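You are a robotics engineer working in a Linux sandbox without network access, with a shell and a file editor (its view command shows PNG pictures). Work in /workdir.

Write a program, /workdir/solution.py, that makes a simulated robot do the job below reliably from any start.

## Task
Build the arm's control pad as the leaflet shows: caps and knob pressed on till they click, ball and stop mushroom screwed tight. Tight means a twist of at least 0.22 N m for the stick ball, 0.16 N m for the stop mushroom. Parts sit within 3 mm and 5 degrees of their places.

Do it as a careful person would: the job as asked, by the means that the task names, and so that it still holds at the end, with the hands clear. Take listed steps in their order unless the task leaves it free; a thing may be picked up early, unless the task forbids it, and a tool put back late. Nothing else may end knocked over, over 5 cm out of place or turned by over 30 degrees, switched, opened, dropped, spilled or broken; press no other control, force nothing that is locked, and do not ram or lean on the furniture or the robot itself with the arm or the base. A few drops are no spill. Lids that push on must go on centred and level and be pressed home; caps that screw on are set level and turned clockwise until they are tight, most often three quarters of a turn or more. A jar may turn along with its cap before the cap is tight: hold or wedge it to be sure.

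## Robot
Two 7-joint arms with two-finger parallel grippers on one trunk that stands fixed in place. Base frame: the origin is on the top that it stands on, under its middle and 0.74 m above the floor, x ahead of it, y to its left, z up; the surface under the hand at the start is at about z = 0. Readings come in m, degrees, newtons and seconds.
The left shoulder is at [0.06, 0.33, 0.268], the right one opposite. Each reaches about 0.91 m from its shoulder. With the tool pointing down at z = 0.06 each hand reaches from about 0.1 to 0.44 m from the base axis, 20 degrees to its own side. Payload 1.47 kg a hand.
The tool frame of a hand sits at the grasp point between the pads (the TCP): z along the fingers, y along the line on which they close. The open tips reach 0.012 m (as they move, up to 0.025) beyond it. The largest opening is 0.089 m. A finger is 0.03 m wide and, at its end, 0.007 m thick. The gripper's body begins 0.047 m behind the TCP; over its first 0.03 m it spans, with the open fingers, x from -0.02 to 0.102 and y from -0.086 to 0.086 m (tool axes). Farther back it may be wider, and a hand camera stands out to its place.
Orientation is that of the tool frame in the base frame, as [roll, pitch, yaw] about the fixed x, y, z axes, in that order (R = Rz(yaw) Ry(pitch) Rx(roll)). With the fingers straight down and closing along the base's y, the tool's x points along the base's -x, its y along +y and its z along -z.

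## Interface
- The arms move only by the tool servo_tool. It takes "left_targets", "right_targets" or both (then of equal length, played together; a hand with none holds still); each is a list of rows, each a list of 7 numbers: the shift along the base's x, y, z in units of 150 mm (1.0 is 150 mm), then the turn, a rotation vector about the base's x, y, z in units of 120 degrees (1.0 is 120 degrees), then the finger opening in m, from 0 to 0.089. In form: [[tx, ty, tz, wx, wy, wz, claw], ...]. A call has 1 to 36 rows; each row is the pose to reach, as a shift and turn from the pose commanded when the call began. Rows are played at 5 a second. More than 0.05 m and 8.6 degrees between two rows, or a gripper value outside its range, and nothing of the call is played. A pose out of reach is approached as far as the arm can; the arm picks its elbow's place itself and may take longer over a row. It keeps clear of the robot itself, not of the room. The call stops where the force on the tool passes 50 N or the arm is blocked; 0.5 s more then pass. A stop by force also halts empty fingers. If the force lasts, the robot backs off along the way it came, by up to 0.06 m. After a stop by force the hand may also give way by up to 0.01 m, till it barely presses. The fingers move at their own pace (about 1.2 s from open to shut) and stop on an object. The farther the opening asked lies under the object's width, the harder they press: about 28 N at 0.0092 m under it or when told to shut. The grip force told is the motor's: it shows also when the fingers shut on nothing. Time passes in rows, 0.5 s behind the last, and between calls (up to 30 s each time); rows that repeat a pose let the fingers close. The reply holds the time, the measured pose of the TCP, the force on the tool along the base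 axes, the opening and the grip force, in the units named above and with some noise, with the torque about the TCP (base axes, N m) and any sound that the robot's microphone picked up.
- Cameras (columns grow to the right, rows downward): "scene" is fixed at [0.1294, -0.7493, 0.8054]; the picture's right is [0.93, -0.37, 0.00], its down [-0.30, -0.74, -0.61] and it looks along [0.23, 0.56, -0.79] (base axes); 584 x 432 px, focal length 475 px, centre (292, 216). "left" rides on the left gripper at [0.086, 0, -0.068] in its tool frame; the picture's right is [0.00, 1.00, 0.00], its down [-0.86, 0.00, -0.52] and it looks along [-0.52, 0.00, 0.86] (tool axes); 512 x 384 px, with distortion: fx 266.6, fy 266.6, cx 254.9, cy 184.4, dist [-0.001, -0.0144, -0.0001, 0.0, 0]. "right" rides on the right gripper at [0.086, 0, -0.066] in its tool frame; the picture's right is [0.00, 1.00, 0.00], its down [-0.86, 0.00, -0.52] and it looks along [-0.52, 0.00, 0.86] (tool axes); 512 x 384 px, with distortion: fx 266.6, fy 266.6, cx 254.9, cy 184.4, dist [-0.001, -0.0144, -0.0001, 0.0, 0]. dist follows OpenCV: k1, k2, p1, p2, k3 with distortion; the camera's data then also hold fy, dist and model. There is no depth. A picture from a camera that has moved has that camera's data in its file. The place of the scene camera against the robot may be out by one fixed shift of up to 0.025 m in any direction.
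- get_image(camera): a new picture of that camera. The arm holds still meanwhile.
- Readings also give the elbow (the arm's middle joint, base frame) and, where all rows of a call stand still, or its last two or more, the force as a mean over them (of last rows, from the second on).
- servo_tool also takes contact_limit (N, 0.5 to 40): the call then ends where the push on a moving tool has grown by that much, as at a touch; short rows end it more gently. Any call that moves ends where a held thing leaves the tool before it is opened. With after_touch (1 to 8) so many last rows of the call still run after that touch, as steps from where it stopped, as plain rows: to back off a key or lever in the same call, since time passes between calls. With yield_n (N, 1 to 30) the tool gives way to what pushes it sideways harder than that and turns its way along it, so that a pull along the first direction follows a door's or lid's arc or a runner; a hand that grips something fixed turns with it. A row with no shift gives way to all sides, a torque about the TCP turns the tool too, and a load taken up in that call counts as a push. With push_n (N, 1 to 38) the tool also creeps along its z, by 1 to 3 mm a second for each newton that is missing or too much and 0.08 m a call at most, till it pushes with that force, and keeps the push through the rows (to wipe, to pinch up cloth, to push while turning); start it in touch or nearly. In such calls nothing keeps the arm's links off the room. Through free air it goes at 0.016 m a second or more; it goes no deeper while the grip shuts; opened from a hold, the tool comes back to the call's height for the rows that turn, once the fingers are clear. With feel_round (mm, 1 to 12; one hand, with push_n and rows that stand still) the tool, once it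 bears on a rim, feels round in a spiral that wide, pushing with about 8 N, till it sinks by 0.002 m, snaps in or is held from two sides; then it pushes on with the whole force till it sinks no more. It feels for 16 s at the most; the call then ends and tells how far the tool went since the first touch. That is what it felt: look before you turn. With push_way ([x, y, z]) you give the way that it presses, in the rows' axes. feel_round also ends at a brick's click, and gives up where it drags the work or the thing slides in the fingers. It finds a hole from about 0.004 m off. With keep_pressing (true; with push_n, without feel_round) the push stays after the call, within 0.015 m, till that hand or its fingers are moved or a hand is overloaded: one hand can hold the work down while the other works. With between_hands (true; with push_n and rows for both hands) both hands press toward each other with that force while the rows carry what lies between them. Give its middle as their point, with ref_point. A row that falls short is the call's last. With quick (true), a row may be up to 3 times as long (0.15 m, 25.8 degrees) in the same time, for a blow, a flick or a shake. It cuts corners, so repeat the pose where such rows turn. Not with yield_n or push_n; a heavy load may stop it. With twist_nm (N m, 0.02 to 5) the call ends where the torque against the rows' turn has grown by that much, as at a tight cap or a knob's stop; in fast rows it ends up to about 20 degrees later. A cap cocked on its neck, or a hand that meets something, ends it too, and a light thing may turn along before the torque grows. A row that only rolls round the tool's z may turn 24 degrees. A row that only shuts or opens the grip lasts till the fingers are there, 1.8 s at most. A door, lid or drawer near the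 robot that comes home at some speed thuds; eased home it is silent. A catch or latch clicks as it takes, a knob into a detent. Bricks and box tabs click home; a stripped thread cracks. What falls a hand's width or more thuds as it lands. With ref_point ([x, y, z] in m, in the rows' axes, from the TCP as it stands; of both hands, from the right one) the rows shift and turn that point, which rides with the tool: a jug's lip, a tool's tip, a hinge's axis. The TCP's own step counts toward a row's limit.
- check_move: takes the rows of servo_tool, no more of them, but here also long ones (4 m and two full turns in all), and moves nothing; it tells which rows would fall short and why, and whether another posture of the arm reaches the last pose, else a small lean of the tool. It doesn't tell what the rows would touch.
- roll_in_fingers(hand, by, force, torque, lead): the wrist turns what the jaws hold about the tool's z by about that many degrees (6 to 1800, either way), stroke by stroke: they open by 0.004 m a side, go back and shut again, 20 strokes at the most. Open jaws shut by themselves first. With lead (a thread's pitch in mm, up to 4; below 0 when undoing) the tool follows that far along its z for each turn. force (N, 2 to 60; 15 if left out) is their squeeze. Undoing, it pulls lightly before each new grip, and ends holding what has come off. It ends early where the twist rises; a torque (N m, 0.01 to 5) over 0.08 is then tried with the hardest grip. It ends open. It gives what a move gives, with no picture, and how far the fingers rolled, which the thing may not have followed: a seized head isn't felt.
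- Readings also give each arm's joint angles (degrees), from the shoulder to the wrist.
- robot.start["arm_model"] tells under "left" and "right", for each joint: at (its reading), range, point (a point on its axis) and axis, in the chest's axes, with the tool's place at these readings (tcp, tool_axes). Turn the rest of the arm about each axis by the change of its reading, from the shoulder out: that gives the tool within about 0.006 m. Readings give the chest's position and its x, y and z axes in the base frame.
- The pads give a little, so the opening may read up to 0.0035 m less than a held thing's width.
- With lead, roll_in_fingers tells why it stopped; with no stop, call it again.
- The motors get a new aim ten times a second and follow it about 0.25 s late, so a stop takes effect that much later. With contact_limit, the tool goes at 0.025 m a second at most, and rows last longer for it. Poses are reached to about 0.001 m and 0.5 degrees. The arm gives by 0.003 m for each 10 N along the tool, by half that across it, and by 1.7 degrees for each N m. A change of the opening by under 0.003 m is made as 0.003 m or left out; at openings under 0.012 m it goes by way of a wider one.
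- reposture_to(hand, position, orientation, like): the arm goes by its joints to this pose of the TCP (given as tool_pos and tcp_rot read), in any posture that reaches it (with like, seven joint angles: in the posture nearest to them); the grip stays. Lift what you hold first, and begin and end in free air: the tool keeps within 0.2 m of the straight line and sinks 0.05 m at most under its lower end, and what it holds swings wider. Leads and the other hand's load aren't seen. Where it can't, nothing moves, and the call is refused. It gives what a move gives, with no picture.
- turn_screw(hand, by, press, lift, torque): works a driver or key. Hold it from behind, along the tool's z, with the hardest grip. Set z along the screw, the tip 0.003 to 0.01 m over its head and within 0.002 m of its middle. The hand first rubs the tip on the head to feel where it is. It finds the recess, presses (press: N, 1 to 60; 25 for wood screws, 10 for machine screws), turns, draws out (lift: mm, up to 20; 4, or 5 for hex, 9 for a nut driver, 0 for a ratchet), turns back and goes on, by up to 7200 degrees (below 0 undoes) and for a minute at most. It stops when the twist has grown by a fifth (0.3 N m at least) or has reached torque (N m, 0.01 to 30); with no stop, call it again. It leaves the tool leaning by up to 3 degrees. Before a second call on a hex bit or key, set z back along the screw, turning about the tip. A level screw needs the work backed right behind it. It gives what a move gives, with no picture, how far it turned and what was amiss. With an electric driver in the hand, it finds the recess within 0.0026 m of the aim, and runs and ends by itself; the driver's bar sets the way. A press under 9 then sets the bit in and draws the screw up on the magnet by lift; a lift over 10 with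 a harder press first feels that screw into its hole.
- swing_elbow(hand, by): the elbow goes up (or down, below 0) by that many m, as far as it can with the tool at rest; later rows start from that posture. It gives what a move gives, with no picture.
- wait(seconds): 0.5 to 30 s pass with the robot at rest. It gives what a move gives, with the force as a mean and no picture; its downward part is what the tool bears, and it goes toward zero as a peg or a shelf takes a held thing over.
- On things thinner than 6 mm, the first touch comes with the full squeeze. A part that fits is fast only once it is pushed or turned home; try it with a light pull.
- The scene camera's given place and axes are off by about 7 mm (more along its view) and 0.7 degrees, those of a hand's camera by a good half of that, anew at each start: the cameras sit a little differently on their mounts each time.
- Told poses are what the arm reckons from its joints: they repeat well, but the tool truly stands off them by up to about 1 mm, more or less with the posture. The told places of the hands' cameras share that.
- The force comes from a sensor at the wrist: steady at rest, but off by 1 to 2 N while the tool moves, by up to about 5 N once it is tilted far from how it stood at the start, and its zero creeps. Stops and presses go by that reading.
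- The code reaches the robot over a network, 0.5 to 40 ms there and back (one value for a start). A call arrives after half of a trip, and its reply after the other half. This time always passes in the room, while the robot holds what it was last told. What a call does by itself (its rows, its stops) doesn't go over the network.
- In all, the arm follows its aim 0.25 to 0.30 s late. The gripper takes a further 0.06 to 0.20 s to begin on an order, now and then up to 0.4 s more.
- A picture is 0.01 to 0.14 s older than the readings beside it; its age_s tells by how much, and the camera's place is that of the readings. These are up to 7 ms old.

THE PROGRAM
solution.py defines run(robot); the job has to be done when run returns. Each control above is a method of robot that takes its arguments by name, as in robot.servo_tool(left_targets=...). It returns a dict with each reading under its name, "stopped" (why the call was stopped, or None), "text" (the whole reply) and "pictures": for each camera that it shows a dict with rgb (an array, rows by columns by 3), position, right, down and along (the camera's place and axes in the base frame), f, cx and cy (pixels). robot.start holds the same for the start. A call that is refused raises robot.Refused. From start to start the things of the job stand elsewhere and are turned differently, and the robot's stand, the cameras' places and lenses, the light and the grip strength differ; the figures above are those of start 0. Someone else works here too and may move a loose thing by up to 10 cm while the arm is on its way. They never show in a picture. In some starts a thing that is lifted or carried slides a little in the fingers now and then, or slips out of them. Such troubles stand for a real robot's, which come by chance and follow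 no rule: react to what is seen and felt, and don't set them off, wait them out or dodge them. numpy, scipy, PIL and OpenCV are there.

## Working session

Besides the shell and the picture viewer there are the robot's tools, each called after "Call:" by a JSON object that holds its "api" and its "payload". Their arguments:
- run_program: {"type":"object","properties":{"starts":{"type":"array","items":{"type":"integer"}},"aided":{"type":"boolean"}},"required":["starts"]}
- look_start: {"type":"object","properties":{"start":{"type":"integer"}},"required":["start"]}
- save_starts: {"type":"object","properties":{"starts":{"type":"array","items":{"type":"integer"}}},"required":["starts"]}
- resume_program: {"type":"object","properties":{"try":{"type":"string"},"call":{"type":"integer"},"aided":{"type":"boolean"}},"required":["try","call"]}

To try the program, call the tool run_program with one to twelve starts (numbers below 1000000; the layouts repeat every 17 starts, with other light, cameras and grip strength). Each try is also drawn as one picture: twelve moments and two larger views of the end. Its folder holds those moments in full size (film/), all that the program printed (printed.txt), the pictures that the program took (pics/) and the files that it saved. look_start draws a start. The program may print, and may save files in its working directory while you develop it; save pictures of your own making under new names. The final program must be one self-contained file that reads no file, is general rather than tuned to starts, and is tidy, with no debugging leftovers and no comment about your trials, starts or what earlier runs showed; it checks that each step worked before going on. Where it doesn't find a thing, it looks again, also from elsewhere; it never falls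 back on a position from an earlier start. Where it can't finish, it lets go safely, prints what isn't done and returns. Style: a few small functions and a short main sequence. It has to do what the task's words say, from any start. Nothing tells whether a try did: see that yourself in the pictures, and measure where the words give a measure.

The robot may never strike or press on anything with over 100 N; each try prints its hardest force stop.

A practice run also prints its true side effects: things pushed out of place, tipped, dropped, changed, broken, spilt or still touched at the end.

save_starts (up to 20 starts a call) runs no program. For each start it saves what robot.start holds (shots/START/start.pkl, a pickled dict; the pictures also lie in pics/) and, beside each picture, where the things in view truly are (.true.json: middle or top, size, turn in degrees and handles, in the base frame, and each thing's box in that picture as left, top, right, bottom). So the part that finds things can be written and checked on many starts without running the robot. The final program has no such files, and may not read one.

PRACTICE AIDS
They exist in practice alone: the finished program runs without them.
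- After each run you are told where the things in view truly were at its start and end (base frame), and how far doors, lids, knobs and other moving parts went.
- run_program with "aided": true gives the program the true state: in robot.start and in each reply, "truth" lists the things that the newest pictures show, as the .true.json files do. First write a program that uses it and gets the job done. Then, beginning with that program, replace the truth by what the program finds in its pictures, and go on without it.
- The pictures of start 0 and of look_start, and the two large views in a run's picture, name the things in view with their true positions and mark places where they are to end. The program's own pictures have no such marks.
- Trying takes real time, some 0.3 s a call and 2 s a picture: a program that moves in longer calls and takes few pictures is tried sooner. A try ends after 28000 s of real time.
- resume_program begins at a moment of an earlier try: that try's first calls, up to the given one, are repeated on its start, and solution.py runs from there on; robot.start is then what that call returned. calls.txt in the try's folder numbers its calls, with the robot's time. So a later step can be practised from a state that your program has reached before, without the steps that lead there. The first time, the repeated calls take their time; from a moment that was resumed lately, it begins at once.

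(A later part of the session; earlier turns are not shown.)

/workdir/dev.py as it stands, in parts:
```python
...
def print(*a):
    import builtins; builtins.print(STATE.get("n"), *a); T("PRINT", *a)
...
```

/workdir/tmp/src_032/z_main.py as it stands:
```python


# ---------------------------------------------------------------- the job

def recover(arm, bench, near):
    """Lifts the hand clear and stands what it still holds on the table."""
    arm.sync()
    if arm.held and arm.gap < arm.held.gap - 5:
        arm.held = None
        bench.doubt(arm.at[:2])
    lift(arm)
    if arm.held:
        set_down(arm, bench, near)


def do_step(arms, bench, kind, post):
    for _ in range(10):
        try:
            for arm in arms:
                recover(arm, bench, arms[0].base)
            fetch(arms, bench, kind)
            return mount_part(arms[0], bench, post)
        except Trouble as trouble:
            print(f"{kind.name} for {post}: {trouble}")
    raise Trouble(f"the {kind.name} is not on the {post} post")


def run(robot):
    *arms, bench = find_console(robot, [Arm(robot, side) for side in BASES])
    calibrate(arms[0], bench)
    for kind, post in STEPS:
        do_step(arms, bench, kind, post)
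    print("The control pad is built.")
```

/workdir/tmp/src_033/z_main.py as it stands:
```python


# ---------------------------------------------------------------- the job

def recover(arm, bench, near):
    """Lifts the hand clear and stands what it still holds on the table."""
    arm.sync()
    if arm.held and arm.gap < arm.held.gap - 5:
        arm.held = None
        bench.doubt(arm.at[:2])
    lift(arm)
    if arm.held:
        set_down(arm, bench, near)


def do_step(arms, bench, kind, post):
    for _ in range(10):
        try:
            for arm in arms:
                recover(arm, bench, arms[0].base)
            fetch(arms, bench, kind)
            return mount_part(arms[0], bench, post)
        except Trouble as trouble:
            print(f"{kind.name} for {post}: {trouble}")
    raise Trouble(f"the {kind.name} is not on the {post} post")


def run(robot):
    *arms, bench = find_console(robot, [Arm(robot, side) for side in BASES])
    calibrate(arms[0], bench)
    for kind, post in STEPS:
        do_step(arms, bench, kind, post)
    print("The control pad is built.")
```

Call:
{"api": "run_program", "payload": {"starts": [300,301,302,303,304,305,306,307,308,309,310,311]}}

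```text
start 300: the program ran to its end; ended at 910 s after 552 calls; force stops 0; side effects: none; picture: runs/040_start300/film.png
truly, at the start (base frame, m): pad console middle [0.346, -0.211, 0.04], turned -92.0 degrees; button ring middle [0.495, -0.293, 0.006], turned 97.0 degrees; button ring middle [0.321, -0.016, 0.006], turned -155.0 degrees; button ring middle [0.479, -0.079, 0.006], turned 163.0 degrees; button ring middle [0.194, -0.15, 0.006], turned 78.0 degrees; button ring middle [0.372, 0.082, 0.006], turned -14.0 degrees; dust disc middle [0.314, 0.161, 0.006], turned -114.0 degrees; button cap middle [0.177, 0.125, 0.01], turned -83.0 degrees; button cap middle [0.065, -0.249, 0.01], turned 172.0 degrees; button cap middle [0.578, -0.426, 0.01], turned 162.0 degrees; button cap middle [0.223, 0.025, 0.01], turned -176.0 degrees; stick ball middle [0.318, -0.466, 0.016], turned 88.0 degrees; stop mushroom middle [0.436, -0.423, 0.014], turned -127.0 degrees; speed knob middle [0.148, -0.094, 0.01], turned 156.0 degrees; leaflet middle [0.651, -0.16, 0.133], turned -84.0 degrees; folding rule middle [0.67, 0.28, 0.017], turned -80.0 degrees
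truly, at the end (base frame, m): pad console middle [0.346, -0.211, 0.04], turned -92.0 degrees; button ring middle [0.31, -0.209, 0.042], turned -137.0 degrees; button ring middle [0.369, -0.211, 0.042], turned 91.0 degrees; button ring middle [0.307, -0.309, 0.042], turned 10.0 degrees; dust disc middle [0.327, -0.126, 0.042], turned 91.0 degrees; button cap middle [0.31, -0.21, 0.055], turned -71.0 degrees; button cap middle [0.307, -0.309, 0.055], turned -100.0 degrees; button cap middle [0.368, -0.211, 0.055], turned 1.0 degrees; stick ball middle [0.327, -0.125, 0.085], turned -3.0 degrees; speed knob middle [0.4, -0.15, 0.05], turned -6.0 degrees; leaflet middle [0.651, -0.16, 0.133], turned -84.0 degrees
400 Trying again: the collar has moved in the fingers.
410 !! sits_on failed ('collar', 'STOP')
551 The control pad is built.
552 {'get_image': [107.0, 154.0], 'reposture_to': [140.0, 352.0], 'servo_tool': [302.0, 583.0], 'roll_in_fingers': [3.0, 256.0]} cpu 102 pictures 106 real 1490 sim 910

start 301: the program ran to its end; ended at 835 s after 504 calls; force stops 0; side effects: none; picture: runs/040_start301/film.png
truly, at the start (base frame, m): pad console middle [0.325, 0.17, 0.04], turned -135.0 degrees; button ring middle [0.28, 0.307, 0.006], turned 51.0 degrees; button ring middle [0.709, 0.24, 0.006], turned -45.0 degrees; button ring middle [0.422, 0.369, 0.006], turned 47.0 degrees; button ring middle [0.329, 0.38, 0.006], turned -180.0 degrees; dust disc middle [0.567, 0.427, 0.006], turned -133.0 degrees; stick sleeve middle [0.431, 0.096, 0.011], turned 95.0 degrees; stop collar middle [0.157, -0.175, 0.006], turned 171.0 degrees; button cap middle [0.377, 0.018, 0.01], turned 95.0 degrees; button cap middle [0.091, 0.104, 0.01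], turned -13.0 degrees; button cap middle [0.482, 0.119, 0.01], turned -35.0 degrees; button cap middle [0.212, 0.362, 0.01], turned -16.0 degrees; button cap middle [0.52, 0.336, 0.01], turned 6.0 degrees; stick ball middle [0.283, -0.055, 0.016], turned 106.0 degrees; stop mushroom middle [0.167, 0.281, 0.014], turned 153.0 degrees; speed knob middle [0.257, 0.409, 0.01], turned -146.0 degrees
truly, at the end (base frame, m): pad console middle [0.325, 0.17, 0.04], turned -135.0 degrees; button ring middle [0.265, 0.16, 0.042], turned -61.0 degrees; button ring middle [0.341, 0.154, 0.042], turned -29.0 degrees; button ring middle [0.23, 0.125, 0.042], turned -42.0 degrees; button ring middle [0.3, 0.196, 0.042], turned 86.0 degrees; button ring middle [0.306, 0.119, 0.042], turned -145.0 degrees; dust disc middle [0.37, 0.245, 0.042], turned 80.0 degrees; stick sleeve middle [0.37, 0.245, 0.059], turned -27.0 degrees; stop collar middle [0.271, 0.065, 0.042], turned -64.0 degrees; button cap middle [0.3, 0.195, 0.055], turned -87.0 degrees; button cap middle [0.265, 0.16, 0.055], turned 104.0 degrees; button cap middle [0.229, 0.125, 0.055], turned -33.0 degrees; button cap middle [0.341, 0.154, 0.055], turned 16.0 degrees; button cap middle [0.306, 0.119, 0.055], turned 51.0 degrees; stick ball middle [0.37, 0.245, 0.085], turned 21.0 degrees; stop mushroom middle [0.272, 0.065, 0.063], turned -132.0 degrees
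503 The control pad is built.
504 {'get_image': [93.0, 120.0], 'reposture_to': [109.0, 262.0], 'servo_tool': [299.0, 603.0], 'roll_in_fingers': [3.0, 268.0]} cpu 82 pictures 92 real 1381 sim 835

start 302: the program ran to its end; ended at 846 s after 511 calls; force stops 0; side effects: none; picture: runs/040_start302/film.png
truly, at the start (base frame, m): pad console middle [0.309, 0.176, 0.04], turned -136.0 degrees; button ring middle [0.237, -0.109, 0.006], turned 80.0 degrees; button ring middle [0.221, 0.38, 0.006], turned 123.0 degrees; button ring middle [0.672, 0.249, 0.006], turned -154.0 degrees; button ring middle [0.264, 0.329, 0.006], turned -126.0 degrees; button ring middle [0.428, 0.345, 0.006], turned -39.0 degrees; dust disc middle [0.327, 0.396, 0.006], turned -14.0 degrees; stick sleeve middle [0.334, -0.01, 0.011], turned 55.0 degrees; stop collar middle [0.411, 0.028, 0.006], turned 133.0 degrees; button cap middle [0.521, 0.312, 0.01], turned 34.0 degrees; button cap middle [0.289, -0.054, 0.01], turned 29.0 degrees; button cap middle [0.244, 0.443, 0.01], turned -109.0 degrees; button cap middle [0.11, -0.022, 0.01], turned 165.0 degrees; button cap middle [0.513, 0.126, 0.01], turned -35.0 degrees; stick ball middle [0.077, 0.17, 0.016], turned -87.0 degrees; stop mushroom middle [0.159, 0.059, 0.014], turned 40.0 degrees
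truly, at the end (base frame, m): pad console middle [0.309, 0.176, 0.04], turned -136.0 degrees; button ring middle [0.248, 0.167, 0.042], turned -168.0 degrees; button ring middle [0.284, 0.202, 0.042], turned 149.0 degrees; button ring middle [0.211, 0.134, 0.042], turned 168.0 degrees; button ring middle [0.288, 0.125, 0.042], turned -81.0 degrees; button ring middle [0.324, 0.16, 0.042], turned -7.0 degrees; dust disc middle [0.355, 0.25, 0.042], turned -161.0 degrees; stick sleeve middle [0.355, 0.25, 0.059], turned -29.0 degrees; stop collar middle [0.252, 0.073, 0.042], turned 67.0 degrees; button cap middle [0.284, 0.202, 0.055], turned 80.0 degrees; button cap middle [0.248, 0.168, 0.055], turned 173.0 degrees; button cap middle [0.211, 0.133, 0.055], turned -96.0 degrees; button cap middle [0.324, 0.16, 0.055], turned -70.0 degrees; button cap middle [0.288, 0.126, 0.055], turned -97.0 degrees; stick ball middle [0.355, 0.251, 0.085], turned -171.0 degrees; stop mushroom middle [0.252, 0.073, 0.063], turned 27.0 degrees
510 The control pad is built.
511 {'get_image': [92.0, 126.0], 'reposture_to': [101.0, 253.0], 'servo_tool': [315.0, 648.0], 'roll_in_fingers': [3.0, 276.0]} cpu 77 pictures 91 real 1409 sim 846

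start 303: the program ran to its end; ended at 792 s after 476 calls; force stops 0; side effects: none; picture: runs/040_start303/film.png
truly, at the start (base frame, m): pad console middle [0.336, 0.094, 0.04], turned -135.0 degrees; button ring middle [0.171, -0.175, 0.006], turned -43.0 degrees; button ring middle [0.249, 0.284, 0.006], turned 149.0 degrees; button ring middle [0.448, 0.016, 0.006], turned 142.0 degrees; button ring middle [0.325, -0.108, 0.006], turned 136.0 degrees; button ring middle [0.544, 0.33, 0.006], turned 173.0 degrees; dust disc middle [0.589, 0.226, 0.006], turned -82.0 degrees; stick sleeve middle [0.19, -0.062, 0.011], turned -86.0 degrees; stop collar middle [0.277, -0.225, 0.006], turned 177.0 degrees; button cap middle [0.19, 0.179, 0.01], turned 26.0 degrees; button cap middle [0.12, -0.025, 0.01], turned 168.0 degrees; button cap middle [0.386, -0.022, 0.01], turned -61.0 degrees; button cap middle [0.084, -0.111, 0.01], turned -24.0 degrees; button cap middle [0.349, 0.296, 0.01], turned 46.0 degrees; stick ball middle [0.084, -0.216, 0.016], turned 69.0 degrees; speed knob middle [0.389, 0.363, 0.01], turned 58.0 degrees
truly, at the end (base frame, m): pad console middle [0.336, 0.094, 0.04], turned -135.0 degrees; button ring middle [0.311, 0.119, 0.042], turned 80.0 degrees; button ring middle [0.275, 0.084, 0.042], turned -150.0 degrees; button ring middle [0.352, 0.078, 0.042], turned -83.0 degrees; button ring middle [0.317, 0.042, 0.042], turned -89.0 degrees; button ring middle [0.24, 0.048, 0.042], turned -142.0 degrees; dust disc middle [0.38, 0.169, 0.042], turned 159.0 degrees; stick sleeve middle [0.38, 0.169, 0.059], turned -149.0 degrees; stop collar middle [0.284, -0.012, 0.042], turned -68.0 degrees; button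 cap middle [0.31, 0.119, 0.055], turned 45.0 degrees; button cap middle [0.275, 0.083, 0.055], turned -116.0 degrees; button cap middle [0.24, 0.048, 0.055], turned 31.0 degrees; button cap middle [0.352, 0.078, 0.055], turned 109.0 degrees; button cap middle [0.317, 0.043, 0.055], turned 108.0 degrees; stick ball middle [0.38, 0.17, 0.085], turned -153.0 degrees; stop mushroom middle [0.283, -0.011, 0.063], turned -137.0 degrees
203 Trying again: the green cap is not where it was seen.
475 The control pad is built.
476 {'get_image': [83.0, 119.0], 'reposture_to': [80.0, 212.0], 'servo_tool': [310.0, 634.0], 'roll_in_fingers': [3.0, 278.0]} cpu 71 pictures 82 real 1348 sim 792

start 304: the program ran to its end; ended at 818 s after 493 calls; force stops 0; side effects: none; picture: runs/040_start304/film.png
truly, at the start (base frame, m): pad console middle [0.36, -0.2, 0.04], turned -90.0 degrees; button ring middle [0.281, -0.461, 0.006], turned 166.0 degrees; button ring middle [0.174, 0.105, 0.006], turned -93.0 degrees; button ring middle [0.111, -0.204, 0.006], turned -157.0 degrees; button ring middle [0.437, -0.513, 0.006], turned 86.0 degrees; button ring middle [0.326, -0.007, 0.006], turned 103.0 degrees; dust disc middle [0.228, -0.024, 0.006], turned -98.0 degrees; stick sleeve middle [0.243, -0.107, 0.011], turned 176.0 degrees; stop collar middle [0.228, -0.289, 0.006], turned 13.0 degrees; button cap middle [0.358, 0.164, 0.01], turned -16.0 degrees; button cap middle [0.522, -0.487, 0.01], turned 98.0 degrees; button cap middle [0.489, -0.204, 0.01], turned -70.0 degrees; button cap middle [0.1, -0.136, 0.01], turned -3.0 degrees; button cap middle [0.143, -0.066, 0.01], turned -39.0 degrees; stick ball middle [0.211, -0.213, 0.016], turned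 -86.0 degrees; stop mushroom middle [0.36, -0.407, 0.014], turned 107.0 degrees
truly, at the end (base frame, m): pad console middle [0.36, -0.2, 0.04], turned -90.0 degrees; button ring middle [0.382, -0.249, 0.042], turned -74.0 degrees; button ring middle [0.324, -0.25, 0.042], turned -78.0 degrees; button ring middle [0.324, -0.2, 0.042], turned -135.0 degrees; button ring middle [0.324, -0.3, 0.042], turned -159.0 degrees; button ring middle [0.382, -0.2, 0.042], turned 112.0 degrees; dust disc middle [0.338, -0.115, 0.042], turned 142.0 degrees; stick sleeve middle [0.338, -0.114, 0.059], turned -90.0 degrees; stop collar middle [0.396, -0.312, 0.042], turned 90.0 degrees; button cap middle [0.324, -0.2, 0.055], turned 15.0 degrees; button cap middle [0.324, -0.25, 0.055], turned -153.0 degrees; button cap middle [0.324, -0.3, 0.055], turned -6.0 degrees; button cap middle [0.382, -0.2, 0.055], turned 11.0 degrees; button cap middle [0.382, -0.25, 0.055], turned -42.0 degrees; stick ball middle [0.338, -0.115, 0.085], turned 115.0 degrees; stop mushroom middle [0.396, -0.312, 0.063], turned -95.0 degrees
492 The control pad is built.
493 {'get_image': [90.0, 119.0], 'reposture_to': [90.0, 221.0], 'servo_tool': [310.0, 608.0], 'roll_in_fingers': [3.0, 282.0]} cpu 79 pictures 89 real 1339 sim 818

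start 305: the program ran to its end; ended at 839 s after 499 calls; force stops 0; side effects: none; picture: runs/040_start305/film.png
truly, at the start (base frame, m): pad console middle [0.292, -0.063, 0.04], turned -46.0 degrees; button ring middle [0.536, -0.096, 0.006], turned 50.0 degrees; button ring middle [0.215, -0.187, 0.006], turned -85.0 degrees; button ring middle [0.097, -0.054, 0.006], turned -72.0 degrees; button ring middle [0.167, -0.269, 0.006], turned 33.0 degrees; button ring middle [-0.092, 0.132, 0.006], turned 51.0 degrees; dust disc middle [0.24, 0.185, 0.006], turned 42.0 degrees; stick sleeve middle [0.112, 0.013, 0.011], turned 67.0 degrees; stop collar middle [0.47, -0.23, 0.006], turned -120.0 degrees; button cap middle [0.058, 0.077, 0.01], turned 18.0 degrees; button cap middle [0.331, -0.29, 0.01], turned 110.0 degrees; button cap middle [0.362, 0.042, 0.01], turned 124.0 degrees; button cap middle [0.483, -0.141, 0.01], turned 117.0 degrees; button cap middle [0.161, -0.146, 0.01], turned 119.0 degrees; stick ball middle [0.451, -0.026, 0.016], turned -53.0 degrees; stop mushroom middle [0.046, -0.173, 0.014], turned 16.0 degrees
truly, at the end (base frame, m): pad console middle [0.292, -0.064, 0.04], turned -46.0 degrees; button ring middle [0.343, -0.084, 0.042], turned -173.0 degrees; button ring middle [0.308, -0.048, 0.042], turned -134.0 degrees; button ring middle [0.266, -0.088, 0.042], turned 137.0 degrees; button ring middle [0.335, -0.16, 0.042], turned 77.0 degrees; dust disc middle [0.218, -0.017, 0.042], turned -85.0 degrees; stick sleeve middle [0.217, -0.017, 0.059], turned -58.0 degrees; stop collar middle [0.396, -0.12, 0.042], turned -1.0 degrees; button cap middle [0.266, -0.088, 0.055], turned 61.0 degrees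; button cap middle [0.301, -0.125, 0.055], turned -124.0 degrees; button cap middle [0.335, -0.161, 0.055], turned -153.0 degrees; button cap middle [0.308, -0.048, 0.055], turned -137.0 degrees; button cap middle [0.343, -0.085, 0.055], turned 161.0 degrees; stick ball middle [0.218, -0.017, 0.085], turned -145.0 degrees; stop mushroom middle [0.395, -0.12, 0.063], turned 45.0 degrees; speed knob middle [0.287, 0.017, 0.05], turned 145.0 degrees
176 Trying again: the white cap is not where it was seen.
179 Trying again: the white cap is not where it was seen.
498 The control pad is built.
499 {'get_image': [90.0, 120.0], 'reposture_to': [82.0, 224.0], 'servo_tool': [324.0, 660.0], 'roll_in_fingers': [3.0, 274.0]} cpu 87 pictures 89 real 1416 sim 839

start 306: the program ran to its end; ended at 772 s after 461 calls; force stops 0; side effects: none; picture: runs/040_start306/film.png
truly, at the start (base frame, m): pad console middle [0.352, -0.195, 0.04], turned -87.0 degrees; button ring middle [0.253, -0.518, 0.006], turned 93.0 degrees; button ring middle [0.171, -0.308, 0.006], turned -104.0 degrees; button ring middle [0.15, -0.053, 0.006], turned -10.0 degrees; button ring middle [0.5, -0.157, 0.006], turned 84.0 degrees; button ring middle [0.479, -0.086, 0.006], turned -145.0 degrees; dust disc middle [0.507, 0.049, 0.006], turned 91.0 degrees; stick sleeve middle [0.211, -0.049, 0.011], turned 83.0 degrees; stop collar middle [0.427, -0.411, 0.006], turned -138.0 degrees; button cap middle [0.233, 0.052, 0.01], turned 47.0 degrees; button cap middle [0.17, -0.468, 0.01], turned -93.0 degrees; button cap middle [0.227, -0.259, 0.01], turned -99.0 degrees; button cap middle [0.485, -0.309, 0.01], turned 145.0 degrees; button cap middle [0.311, 0.167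, 0.01], turned -78.0 degrees; stick ball middle [0.456, -0.498, 0.016], turned -130.0 degrees; stop mushroom middle [0.254, -0.422, 0.014], turned -144.0 degrees
truly, at the end (base frame, m): pad console middle [0.352, -0.195, 0.04], turned -87.0 degrees; button ring middle [0.316, -0.197, 0.042], turned 62.0 degrees; button ring middle [0.377, -0.244, 0.042], turned 126.0 degrees; button ring middle [0.374, -0.193, 0.042], turned -72.0 degrees; dust disc middle [0.326, -0.112, 0.042], turned -36.0 degrees; stick sleeve middle [0.326, -0.112, 0.059], turned -49.0 degrees; button cap middle [0.316, -0.197, 0.055], turned 76.0 degrees; button cap middle [0.374, -0.194, 0.055], turned -125.0 degrees; stick ball middle [0.326, -0.111, 0.085], turned 135.0 degrees; speed knob middle [0.401, -0.13, 0.05], turned 124.0 degrees; leaflet middle [0.651, -0.188, 0.133], turned -92.0 degrees
104 Trying again: something is in the way beside the ring.
460 The control pad is built.
461 {'get_image': [81.0, 109.0], 'reposture_to': [74.0, 180.0], 'servo_tool': [303.0, 620.0], 'roll_in_fingers': [3.0, 299.0]} cpu 71 pictures 80 real 1314 sim 772

start 307: the program ran to its end; ended at 977 s after 575 calls; force stops 0; side effects: none; picture: runs/040_start307/film.png
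truly, at the start (base frame, m): pad console middle [0.354, 0.194, 0.04], turned -134.0 degrees; button ring middle [0.065, 0.078, 0.006], turned -56.0 degrees; button ring middle [0.227, 0.271, 0.006], turned 91.0 degrees; button ring middle [0.452, 0.372, 0.006], turned -90.0 degrees; button ring middle [0.328, -0.043, 0.006], turned -128.0 degrees; button ring middle [0.302, 0.469, 0.006], turned 120.0 degrees; dust disc middle [0.613, 0.378, 0.006], turned 26.0 degrees; stick sleeve middle [0.21, 0.062, 0.011], turned -122.0 degrees; stop collar middle [0.093, -0.087, 0.006], turned -41.0 degrees; button cap middle [0.553, 0.289, 0.01], turned -25.0 degrees; button cap middle [0.17, -0.165, 0.01], turned -75.0 degrees; button cap middle [0.466, 0.112, 0.01], turned -177.0 degrees; button cap middle [0.084, 0.162, 0.01], turned -148.0 degrees; button cap middle [0.176, 0.362, 0.01], turned -98.0 degrees; stop mushroom middle [0.11, 0.01, 0.014], turned -62.0 degrees; speed knob middle [0.524, 0.354, 0.01], turned -45.0 degrees
truly, at the end (base frame, m): pad console middle [0.354, 0.194, 0.04], turned -134.0 degrees; button ring middle [0.335, 0.143, 0.042], turned -71.0 degrees; button ring middle [0.329, 0.22, 0.042], turned 158.0 degrees; button ring middle [0.258, 0.148, 0.042], turned -69.0 degrees; button ring middle [0.37, 0.179, 0.042], turned 122.0 degrees; button ring middle [0.294, 0.184, 0.042], turned 136.0 degrees; dust disc middle [0.397, 0.27, 0.042], turned -111.0 degrees; stick sleeve middle [0.397, 0.27, 0.059], turned -145.0 degrees; stop collar middle [0.302, 0.089, 0.042], turned 91.0 degrees; button cap middle [0.328, 0.219, 0.055], turned 26.0 degrees; button cap middle [0.293, 0.184, 0.055], turned 49.0 degrees; button cap middle [0.258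, 0.148, 0.055], turned -122.0 degrees; button cap middle [0.37, 0.179, 0.055], turned -20.0 degrees; button cap middle [0.335, 0.143, 0.055], turned -67.0 degrees; stick ball middle [0.397, 0.271, 0.085], turned -43.0 degrees; stop mushroom middle [0.302, 0.089, 0.063], turned 70.0 degrees
574 The control pad is built.
575 {'get_image': [101.0, 136.0], 'reposture_to': [141.0, 336.0], 'servo_tool': [330.0, 676.0], 'roll_in_fingers': [3.0, 235.0]} cpu 111 pictures 100 real 1537 sim 977

start 308: the program ran to its end; ended at 801 s after 493 calls; force stops 0; side effects: none; picture: runs/040_start308/film.png
truly, at the start (base frame, m): pad console middle [0.36, -0.25, 0.04], turned -90.0 degrees; button ring middle [0.465, -0.499, 0.006], turned 49.0 degrees; button ring middle [0.489, 0.042, 0.006], turned -97.0 degrees; button ring middle [0.185, 0.036, 0.006], turned 126.0 degrees; button ring middle [0.251, -0.431, 0.006], turned -6.0 degrees; button ring middle [0.51, -0.288, 0.006], turned -35.0 degrees; dust disc middle [0.307, -0.012, 0.006], turned 176.0 degrees; stick sleeve middle [0.199, -0.239, 0.011], turned -47.0 degrees; stop collar middle [0.38, -0.535, 0.006], turned -121.0 degrees; button cap middle [0.226, -0.159, 0.01], turned 65.0 degrees; button cap middle [0.348, -0.458, 0.01], turned 79.0 degrees; button cap middle [0.089, -0.049, 0.01], turned -178.0 degrees; button cap middle [0.196, -0.372, 0.01], turned -175.0 degrees; button cap middle [0.25, 0.067, 0.01], turned 82.0 degrees; stick ball middle [0.217, -0.315, 0.016], turned 50.0 degrees; stop mushroom middle [0.507, -0.38, 0.014], turned -75.0 degrees
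truly, at the end (base frame, m): pad console middle [0.36, -0.25, 0.04], turned -90.0 degrees; button ring middle [0.324, -0.249, 0.042], turned 163.0 degrees; button ring middle [0.324, -0.3, 0.042], turned -48.0 degrees; button ring middle [0.323, -0.35, 0.042], turned 145.0 degrees; button ring middle [0.382, -0.299, 0.042], turned 171.0 degrees; button ring middle [0.382, -0.25, 0.042], turned 11.0 degrees; dust disc middle [0.338, -0.165, 0.042], turned 15.0 degrees; stick sleeve middle [0.338, -0.165, 0.059], turned -170.0 degrees; stop collar middle [0.396, -0.361, 0.042], turned 2.0 degrees; button cap middle [0.324, -0.25, 0.055], turned 119.0 degrees; button cap middle [0.324, -0.3, 0.055], turned 164.0 degrees; button cap middle [0.324, -0.35, 0.055], turned -165.0 degrees; button cap middle [0.382, -0.25, 0.055], turned -69.0 degrees; button cap middle [0.382, -0.3, 0.055], turned 107.0 degrees; stick ball middle [0.338, -0.165, 0.085], turned -75.0 degrees; stop mushroom middle [0.396, -0.362, 0.063], turned 28.0 degrees
375 > ['heard: thud'] at [-237.  -54.  112.]
375 Trying again: the dust disc is no longer in the fingers.
492 The control pad is built.
493 {'get_image': [85.0, 110.0], 'reposture_to': [79.0, 198.0], 'servo_tool': [326.0, 623.0], 'roll_in_fingers': [3.0, 291.0]} cpu 80 pictures 84 real 1333 sim 801

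start 309: the program ran to its end; ended at 819 s after 504 calls; force stops 0; side effects: none; picture: runs/040_start309/film.png
truly, at the start (base frame, m): pad console middle [0.356, -0.3, 0.04], turned -90.0 degrees; button ring middle [0.42, -0.484, 0.006], turned -52.0 degrees; button ring middle [0.5, -0.289, 0.006], turned -138.0 degrees; button ring middle [0.369, -0.104, 0.006], turned -122.0 degrees; button ring middle [0.476, -0.129, 0.006], turned -88.0 degrees; button ring middle [0.445, 0.007, 0.006], turned -85.0 degrees; dust disc middle [0.341, 0.148, 0.006], turned -129.0 degrees; stick sleeve middle [0.246, -0.032, 0.011], turned 9.0 degrees; button cap middle [0.162, -0.194, 0.01], turned 61.0 degrees; button cap middle [0.093, -0.253, 0.01], turned 69.0 degrees; button cap middle [0.309, -0.057, 0.01], turned 148.0 degrees; button cap middle [0.384, -0.58, 0.01], turned -152.0 degrees; button cap middle [0.579, 0.012, 0.01], turned -65.0 degrees; stop mushroom middle [0.177, -0.267, 0.014], turned -163.0 degrees; speed knob middle [0.443, -0.07, 0.01], turned -71.0 degrees; leaflet middle [0.639, -0.291, 0.133], turned -89.0 degrees
truly, at the end (base frame, m): pad console middle [0.355, -0.3, 0.04], turned -90.0 degrees; button ring middle [0.319, -0.349, 0.042], turned 132.0 degrees; button ring middle [0.32, -0.299, 0.042], turned 157.0 degrees; button ring middle [0.377, -0.299, 0.042], turned -108.0 degrees; button ring middle [0.378, -0.349, 0.042], turned -65.0 degrees; button ring middle [0.319, -0.399, 0.042], turned -36.0 degrees; dust disc middle [0.334, -0.215, 0.042], turned 80.0 degrees; stick sleeve middle [0.334, -0.215, 0.059], turned -138.0 degrees; stop collar middle [0.39, -0.412, 0.042], turned 94.0 degrees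; button cap middle [0.319, -0.299, 0.055], turned 99.0 degrees; button cap middle [0.319, -0.349, 0.055], turned 112.0 degrees; button cap middle [0.319, -0.399, 0.055], turned -161.0 degrees; button cap middle [0.377, -0.3, 0.055], turned -24.0 degrees; button cap middle [0.377, -0.35, 0.055], turned -48.0 degrees; stick ball middle [0.334, -0.214, 0.085], turned -55.0 degrees; stop mushroom middle [0.391, -0.412, 0.063], turned -97.0 degrees
503 The control pad is built.
504 {'get_image': [93.0, 126.0], 'reposture_to': [106.0, 250.0], 'servo_tool': [302.0, 615.0], 'roll_in_fingers': [3.0, 277.0]} cpu 77 pictures 92 real 1383 sim 819

start 310: the program ran to its end; ended at 832 s after 479 calls; force stops 0; side effects: none; picture: runs/040_start310/film.png
truly, at the start (base frame, m): pad console middle [0.352, -0.212, 0.04], turned -97.0 degrees; button ring middle [0.187, -0.252, 0.006], turned -13.0 degrees; button ring middle [0.161, 0.135, 0.006], turned 166.0 degrees; button ring middle [0.349, 0.156, 0.006], turned 14.0 degrees; button ring middle [0.118, -0.082, 0.006], turned 53.0 degrees; button ring middle [0.35, -0.006, 0.006], turned 31.0 degrees; dust disc middle [0.221, -0.001, 0.006], turned 85.0 degrees; button cap middle [0.184, -0.152, 0.01], turned 74.0 degrees; button cap middle [0.553, -0.478, 0.01], turned 68.0 degrees; button cap middle [0.497, -0.132, 0.01], turned -82.0 degrees; button cap middle [0.484, -0.184, 0.01], turned 157.0 degrees; button cap middle [0.508, 0.005, 0.01], turned 59.0 degrees; stick ball middle [0.49, -0.464, 0.016], turned 87.0 degrees; stop mushroom middle [0.431, -0.455, 0.014], turned 90.0 degrees; speed knob middle [0.159, 0.022, 0.01], turned -14.0 degrees; leaflet middle [0.673, -0.206,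 0.133], turned -93.0 degrees
truly, at the end (base frame, m): pad console middle [0.352, -0.212, 0.04], turned -97.0 degrees; button ring middle [0.316, -0.207, 0.042], turned 39.0 degrees; button ring middle [0.309, -0.256, 0.042], turned 170.0 degrees; button ring middle [0.303, -0.306, 0.042], turned 38.0 degrees; button ring middle [0.374, -0.214, 0.042], turned 66.0 degrees; dust disc middle [0.341, -0.125, 0.042], turned -75.0 degrees; stick sleeve middle [0.341, -0.124, 0.059], turned -61.0 degrees; stop collar middle [0.373, -0.328, 0.042], turned 148.0 degrees; button cap middle [0.316, -0.207, 0.055], turned 101.0 degrees; button cap middle [0.309, -0.257, 0.055], turned 178.0 degrees; button cap middle [0.303, -0.306, 0.055], turned -24.0 degrees; button cap middle [0.373, -0.214, 0.055], turned -144.0 degrees; button cap middle [0.367, -0.264, 0.055], turned 104.0 degrees; stick ball middle [0.341, -0.124, 0.085], turned -22.0 degrees; stop mushroom middle [0.373, -0.327, 0.063], turned 1.0 degrees; speed knob middle [0.411, -0.157, 0.05], turned 114.0 degrees
172 Trying again: the white cap is not where it was seen.
361 Trying again: the mushroom has moved in the fingers.
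369 !! sits_on failed ('mushroom', 'STOP')
478 The control pad is built.
479 {'get_image': [90.0, 127.0], 'reposture_to': [88.0, 224.0], 'servo_tool': [297.0, 610.0], 'roll_in_fingers': [4.0, 307.0]} cpu 83 pictures 89 real 1395 sim 832

start 311: the program ran to its end; ended at 850 s after 519 calls; force stops 0; side effects: none; picture: runs/040_start311/film.png
truly, at the start (base frame, m): pad console middle [0.316, 0.163, 0.04], turned -134.0 degrees; button ring middle [0.358, 0.014, 0.006], turned -178.0 degrees; button ring middle [0.173, 0.303, 0.006], turned -51.0 degrees; button ring middle [0.516, 0.464, 0.006], turned 114.0 degrees; button ring middle [0.475, 0.133, 0.006], turned -3.0 degrees; dust disc middle [0.281, 0.397, 0.006], turned 60.0 degrees; stop collar middle [0.097, 0.166, 0.006], turned 140.0 degrees; button cap middle [0.24, 0.276, 0.01], turned -70.0 degrees; button cap middle [0.185, 0.204, 0.01], turned 62.0 degrees; button cap middle [0.068, 0.081, 0.01], turned 166.0 degrees; button cap middle [0.532, 0.283, 0.01], turned -61.0 degrees; stick ball middle [0.222, -0.06, 0.016], turned -146.0 degrees; stop mushroom middle [0.304, -0.053, 0.014], turned -34.0 degrees; speed knob middle [0.525, 0.349, 0.01], turned -79.0 degrees; leaflet middle [0.549, -0.025, 0.133], turned -140.0 degrees
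truly, at the end (base frame, m): pad console middle [0.316, 0.163, 0.04], turned -135.0 degrees; button ring middle [0.29, 0.189, 0.042], turned 7.0 degrees; button ring middle [0.22, 0.117, 0.042], turned 144.0 degrees; button ring middle [0.255, 0.153, 0.042], turned 119.0 degrees; button ring middle [0.331, 0.148, 0.042], turned 59.0 degrees; dust disc middle [0.36, 0.239, 0.042], turned -91.0 degrees; stick sleeve middle [0.359, 0.24, 0.059], turned -118.0 degrees; button cap middle [0.29, 0.189, 0.055], turned 3.0 degrees; button cap middle [0.255, 0.153, 0.055], turned 151.0 degrees; button cap middle [0.22, 0.117, 0.055], turned -178.0 degrees; button cap middle [0.332, 0.148, 0.055], turned 150.0 degrees; button cap middle [0.296, 0.112, 0.055], turned 21.0 degrees; stick ball middle [0.36, 0.239, 0.085], turned 115.0 degrees; speed knob middle [0.396, 0.171, 0.05], turned 147.0 degrees; leaflet middle [0.549, -0.025, 0.133], turned -140.0 degrees
121 Trying again: the ring is not where it was seen.
518 The control pad is built.
519 {'get_image': [92.0, 118.0], 'reposture_to': [98.0, 255.0], 'servo_tool': [326.0, 670.0], 'roll_in_fingers': [3.0, 269.0]} cpu 82 pictures 91 real 1424 sim 850
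```

```bash
cd /workdir; ls runs/040_start300/film | tr '\n' ' '; python3 - <<'E'
import cv2,glob,numpy as np
print(cv2.imread('/workdir/runs/040_start300/film.png').shape)
E
```

```text
00_0s.png 01_50s.png 02_74s.png 03_108s.png 04_136s.png 05_192s.png 06_240s.png 07_333s.png 08_417s.png 09_573s.png 10_734s.png 11_910s.png (1000, 1280, 3)
```

View /workdir/runs/040_start300/film.png

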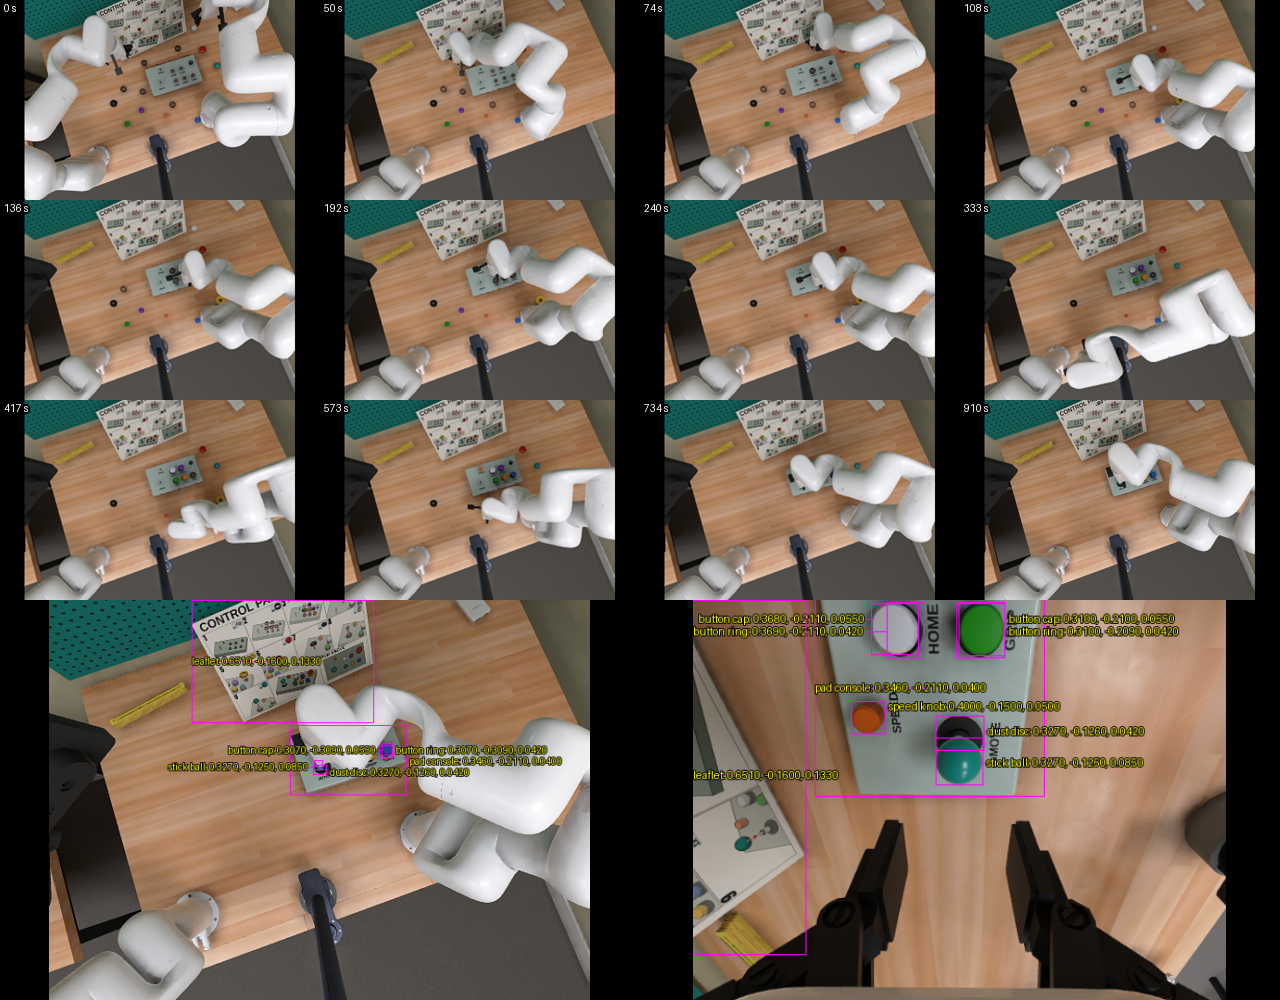

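```bash
cd /workdir && ls && cat build.sh && wc -l src/*.py && cat src/z_main.py
```

```text
build.sh
dev.py
devopt.py
e.py
lib0.py
lib1.py
pics
runs
sh.sh
shots
solution.py
src
start0
tmp
tr.sh
#!/bin/bash
cd /workdir; cat src/*.py > solution.py; [ "$1" = final ] || cat dev.py devopt.py >> solution.py; python3 -m pyflakes solution.py 2>/dev/null; python3 -c "import solution"; wc -l solution.py
   78 src/a_head.py
   46 src/a_kinds.py
   64 src/b_view.py
   98 src/c_labels.py
  161 src/d_arm.py
  165 src/e_room.py
  235 src/f_parts.py
   88 src/g_find.py
  157 src/h_pick.py
  134 src/i_place.py
   62 src/z_main.py
 1288 total


# ---------------------------------------------------------------- the job

def recover(arm, bench):
    """Lifts the hand clear and stands what it still holds on the table."""
    arm.sync()
    if arm.held and arm.gap < arm.held.gap - 5:
        arm.held = None
        bench.doubt(arm.at[:2])
    lift(arm)
    if arm.held:
        set_down(arm, bench)


def do_step(arm, bench, kind, post):
    """Brings a part onto its post and makes it fast. A part that has stayed on the post is made fast there."""
    at_post = False
    for _ in range(10):
        try:
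            for each in (arm, arm.other):
                recover(each, bench)
            if at_post := at_post and sits_on(arm, bench, kind, post):
                grip_on_post(arm, bench, kind, post)
            else:
                fetch(arm, bench, kind)
                at_post, arm.clicked, arm.rolled = True, False, 0
                check_hold(arm, go_over(arm, bench, post))
                slip_on(arm, bench, post)
            if fasten(arm) and sits_on(arm, bench, kind, post):
                return
            raise Trouble(f"the {kind.name} is not home yet")
        except (Trouble, arm.robot.Refused) as trouble:
            print(f"Trying again: {trouble}.")
    raise Hopeless(f"the {kind.name} does not get home on the {post} post")


def stand_clear(arm, bench):
    """Lets go of what the hand still holds, without dropping it, and raises the hand."""
    with suppress(Trouble, arm.robot.Refused):
        recover(arm, bench)
    with suppress(Trouble, arm.robot.Refused):
        if arm.held:
            arm.shift(-arm.aim[2] * UP, step=4, contact_limit=4)
            let_go(arm, 16)
        if arm.aim[2] < 200:
            arm.shift((200 - arm.aim[2]) * UP)


def run(robot):
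    arms, bench, steps = [Arm(robot, side) for side in BASES], None, list(STEPS)
    arms[0].other, arms[1].other = arms[::-1]
    try:
        arm, bench = survey(robot, arms)
        while steps:
            do_step(arm, bench, *steps[0])
            del steps[0]
        print("The control pad is built.")
    except (Hopeless, robot.Refused) as reason:
        print(f"Stopped: {reason}. Not done:", ", ".join(f"{kind.name} on {post}" for kind, post in steps))
    for arm in arms if bench else ():
        stand_clear(arm, bench)
```

```bash
cd /workdir && cat src/e_room.py
```

```text
# ---------------------------------------------------------------- keeping clear

def finger_points(opening):
    """Corners of both fingers, in the tool's axes."""
    corners = ((0, 0), (0, 7), (18, 11), (32, 11), (45, 17), (58, 28), (70, 42), (70, 0))
    return np.array([(x, side * (opening / 2 + out), tip_reach(opening) - back)
                     for x in (-15, 0, 15) for side in (-1, 1) for back, out in corners])


@lru_cache(None)
def hand_points(opening):
    """Points on the outside of the fingers, the gripper and its camera, in the tool's axes."""
    camera = [(x, y, z) for x in (60, 80, 102) for y in (-24, 0, 24) for z in (-47, -90)]
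    body = [(*unit(angle) * radii, z) for angle in range(0, 360, 20)
            for z, radii in ((-47, (20, 50)), (-77, (38, 80)), (-120, (70, 60)), (-200, (70, 50)), (-290, (50, 50)))]
    return np.vstack([finger_points(opening), camera, body])


def swept(path, opening):
    """The hand's points along (point, axes) rows."""
    return np.vstack([point + hand_points(opening) @ axes.T for point, axes in path])


def distance(points, pillars):
    """The least distance of the points from upright cylinders."""
    x, y, radius, height = np.transpose(pillars)
    return np.maximum(np.hypot(points[:, :1] - x, points[:, 1:2] - y) - radius, points[:, 2:] - height).min()


def spacing(points, balls):
    """The least distance of the points from balls."""
    return (cdist(points, balls[:, :3]) - balls[:, 3]).min()


class Bench:
    """What is known of the table: where the console and the leaflet stand, where the loose parts lie,
    which spots are still to be looked at, and which grips were blocked."""

    def __init__(self, frame):
        self.frame, self.parts, self.unseen, self.blocked = frame, [], [], []
        self.leaflet = Frame(*frame.to_base([0, 180, 0])[:2], frame.yaw)

    def near_base(self):
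        return min(BASES.values(), key=lambda base: np.linalg.norm(base - self.frame[:2]))

    def spots(self, room):
        """Points on the table round the console, nearest first, that have this much room."""
        points = self.frame.to_base(grid((480, 330), 30.0).reshape(-1, 3))
        free = [point for point in points if min(self.clearance(point), distance(point[None], ROBOT_PILLARS)) >= room]
        return sorted(free, key=lambda point: np.linalg.norm(point[:2] - self.frame[:2]))

    def doubt(self, place):
        """Marks the table round a place as the next to be looked at."""
        near = [spot for spot in self.spots(15) if np.linalg.norm(spot[:2] - place) < 130]
        self.unseen = sorted(near, key=lambda spot: np.linalg.norm(spot[:2] - place)) + self.unseen

    def forget(self, part):
        self.parts = [other for other in self.parts if np.linalg.norm(other.place - part.place) > 12]

    def was_blocked(self, part, grip):
        return any(np.linalg.norm(place - part.place) < 10 and np.allclose(failed[:3], grip[:3], atol=2)
                   for place, failed in self.blocked)

    def posts(self):
        """The posts with all that goes on them, as x, y, radius and height."""
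        return [(*self.frame.to_base([*place, 0])[:2], *POST_ROOM.get(name, (17, 66)))
                for name, place in POSTS.items()]

    def clearance(self, points, but=None):
        """How far the points stay from all that stands on the table, and from the walls."""
        points = np.reshape(points, (-1, 3))
        u, v, z = self.frame.from_base(points).T
        console = np.max([abs(u) - HALF[0], abs(v) - HALF[1], z - TOP], axis=0)
        along, behind, _ = self.leaflet.from_base(points).T
        leaflet = np.max([abs(along) - 235, 0.59 * z - 0.81 * (behind + 4), z - 270], axis=0)
        shelf = np.max([u + 150, 310 - v, 380 - z], axis=0)
        loose = [(*part.place, part.kind.radius, part.kind.height) for part in self.parts
                 if but is None or np.linalg.norm(part.place - but) > 12]
        return min(console.min(), leaflet.min(), shelf.min(), 385 - v.max(), distance(points, self.posts() + loose))


def room(arm, bench, postures, with_hand=True):
    """How far the arm stays from the room and from the rest of the robot in these postures."""
    other_hand = [(*arm.other.at - back * arm.other.axes[:, 2], 100) for back in (60, 140, 220)]
    balls = np.vstack([MAST, arm.other.chain.links(arm.other.joints), other_hand])
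    links = np.vstack([arm.chain.links(joints) for joints in postures])
    least = min(bench.clearance(links[:, :3]), spacing(links[:, :3], balls)) - links[0, 3]
    if not with_hand or least < -10:
        return least
    hand = swept([(points[-1], axes) for points, _, axes in map(arm.chain.forward, postures)], round(arm.gap))
    return min(least, bench.clearance(hand), distance(hand, ROBOT_PILLARS), spacing(hand, balls))


def between(stops, step):
    """The postures from the first stop through the others, with no joint turning by more than the step."""
    weights = np.array([1, 1, 1, 1, 1, 1, 0.25])
    legs = [np.linspace(last, first, int(max(abs(last - first) * weights) / step) + 1, endpoint=False)[::-1]
            for first, last in pairwise(stops) if max(abs(last - first)) > 0.01]
    return np.vstack(legs or stops[-1:])


def postures(arm, bench, goal, *further):
    """Joint angles with room at the goal, from which the further poses are in reach; the plainest first."""
    for swivel in (0, 30, -30, 55, -55):
        ends = [arm.chain.solve(pose, swivel) for pose in (goal, *further)]
        if any(joints is None for joints in ends):
            continue
        if min(room(arm, bench, ends[:1]), room(arm, bench, ends, with_hand=False)) > 3:
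            yield ends[0]


def waypoints(arm, goal):
    """Postures by which a way may lead: over its ends, drawn in toward the base, and then anywhere between."""
    ends, chance = (arm.pose(), goal), np.random.default_rng(0)
    for height, pose in product((230, 330, 420), ends):
        yield arm.chain.solve(pose._replace(height=height)) if height > pose.height else None
    for radius, height, pose in product((300, 200), (TRAVEL, 230, 330), ends):
        yield arm.chain.solve(Pose(radius, pose.azimuth, height, 180, 0))
    first, last = sorted(pose.azimuth for pose in ends)
    for _ in range(100):
        pose = Pose(*chance.uniform((130, first - 15, 110, 90, -25), (400, last + 15, 500, 270, 25)))
        yield arm.chain.solve(pose, chance.uniform(-70, 70))


def route(arm, bench, goal, posture):
    """Postures at which to stop on a clear way to the goal, or None. Ways grow from both ends till two meet."""
    def extended(ways, joints):
        ways = sorted((way + [joints] for way in ways), key=lambda way: len(between(way, 3)))
        return next((way for way in ways[:4] if room(arm, bench, between(way[-2:], 3)) >= least), None)

    least = min(14, room(arm, bench, [arm.joints]), room(arm, bench, [posture])) - 2
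    outward, inward = [[arm.joints]], [[posture]]
    if way := extended(outward, posture):
        return between(way, 55)
    for joints in waypoints(arm, goal):
        if joints is not None and room(arm, bench, [joints]) >= least:
            there, back = extended(outward, joints), extended(inward, joints)
            if there and back:
                return between(there + back[-2::-1], 55)
            outward += [there] if there else []
            inward += [back] if back else []
    return None


def travel(arm, bench, goal, *further):
    """Goes to the goal if there is a way, and tells whether there is."""
    for posture in islice(postures(arm, bench, goal, *further), 2):
        if (stops := route(arm, bench, goal, posture)) is not None:
            with suppress(arm.robot.Refused):
                for joints in stops[:-1]:
                    points, _, axes = arm.chain.forward(joints)
                    arm.swing(joints, points[-1], axes)
                arm.swing(posture, *goal.cartesian(arm.base))
                return True
    return False


def park(arm, bench):
    """Takes the hand high up, out of the other arm's way."""
    ahead = bearing(bench.frame[:2] - arm.base)
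    goals = (Pose(330, ahead + turn, 900, 180, -100) for turn in (0, -30, 30))
    if arm.at[2] < 700 and not any(travel(arm, bench, goal) for goal in goals):
        raise Trouble(f"the {arm.side} arm cannot make way")
```

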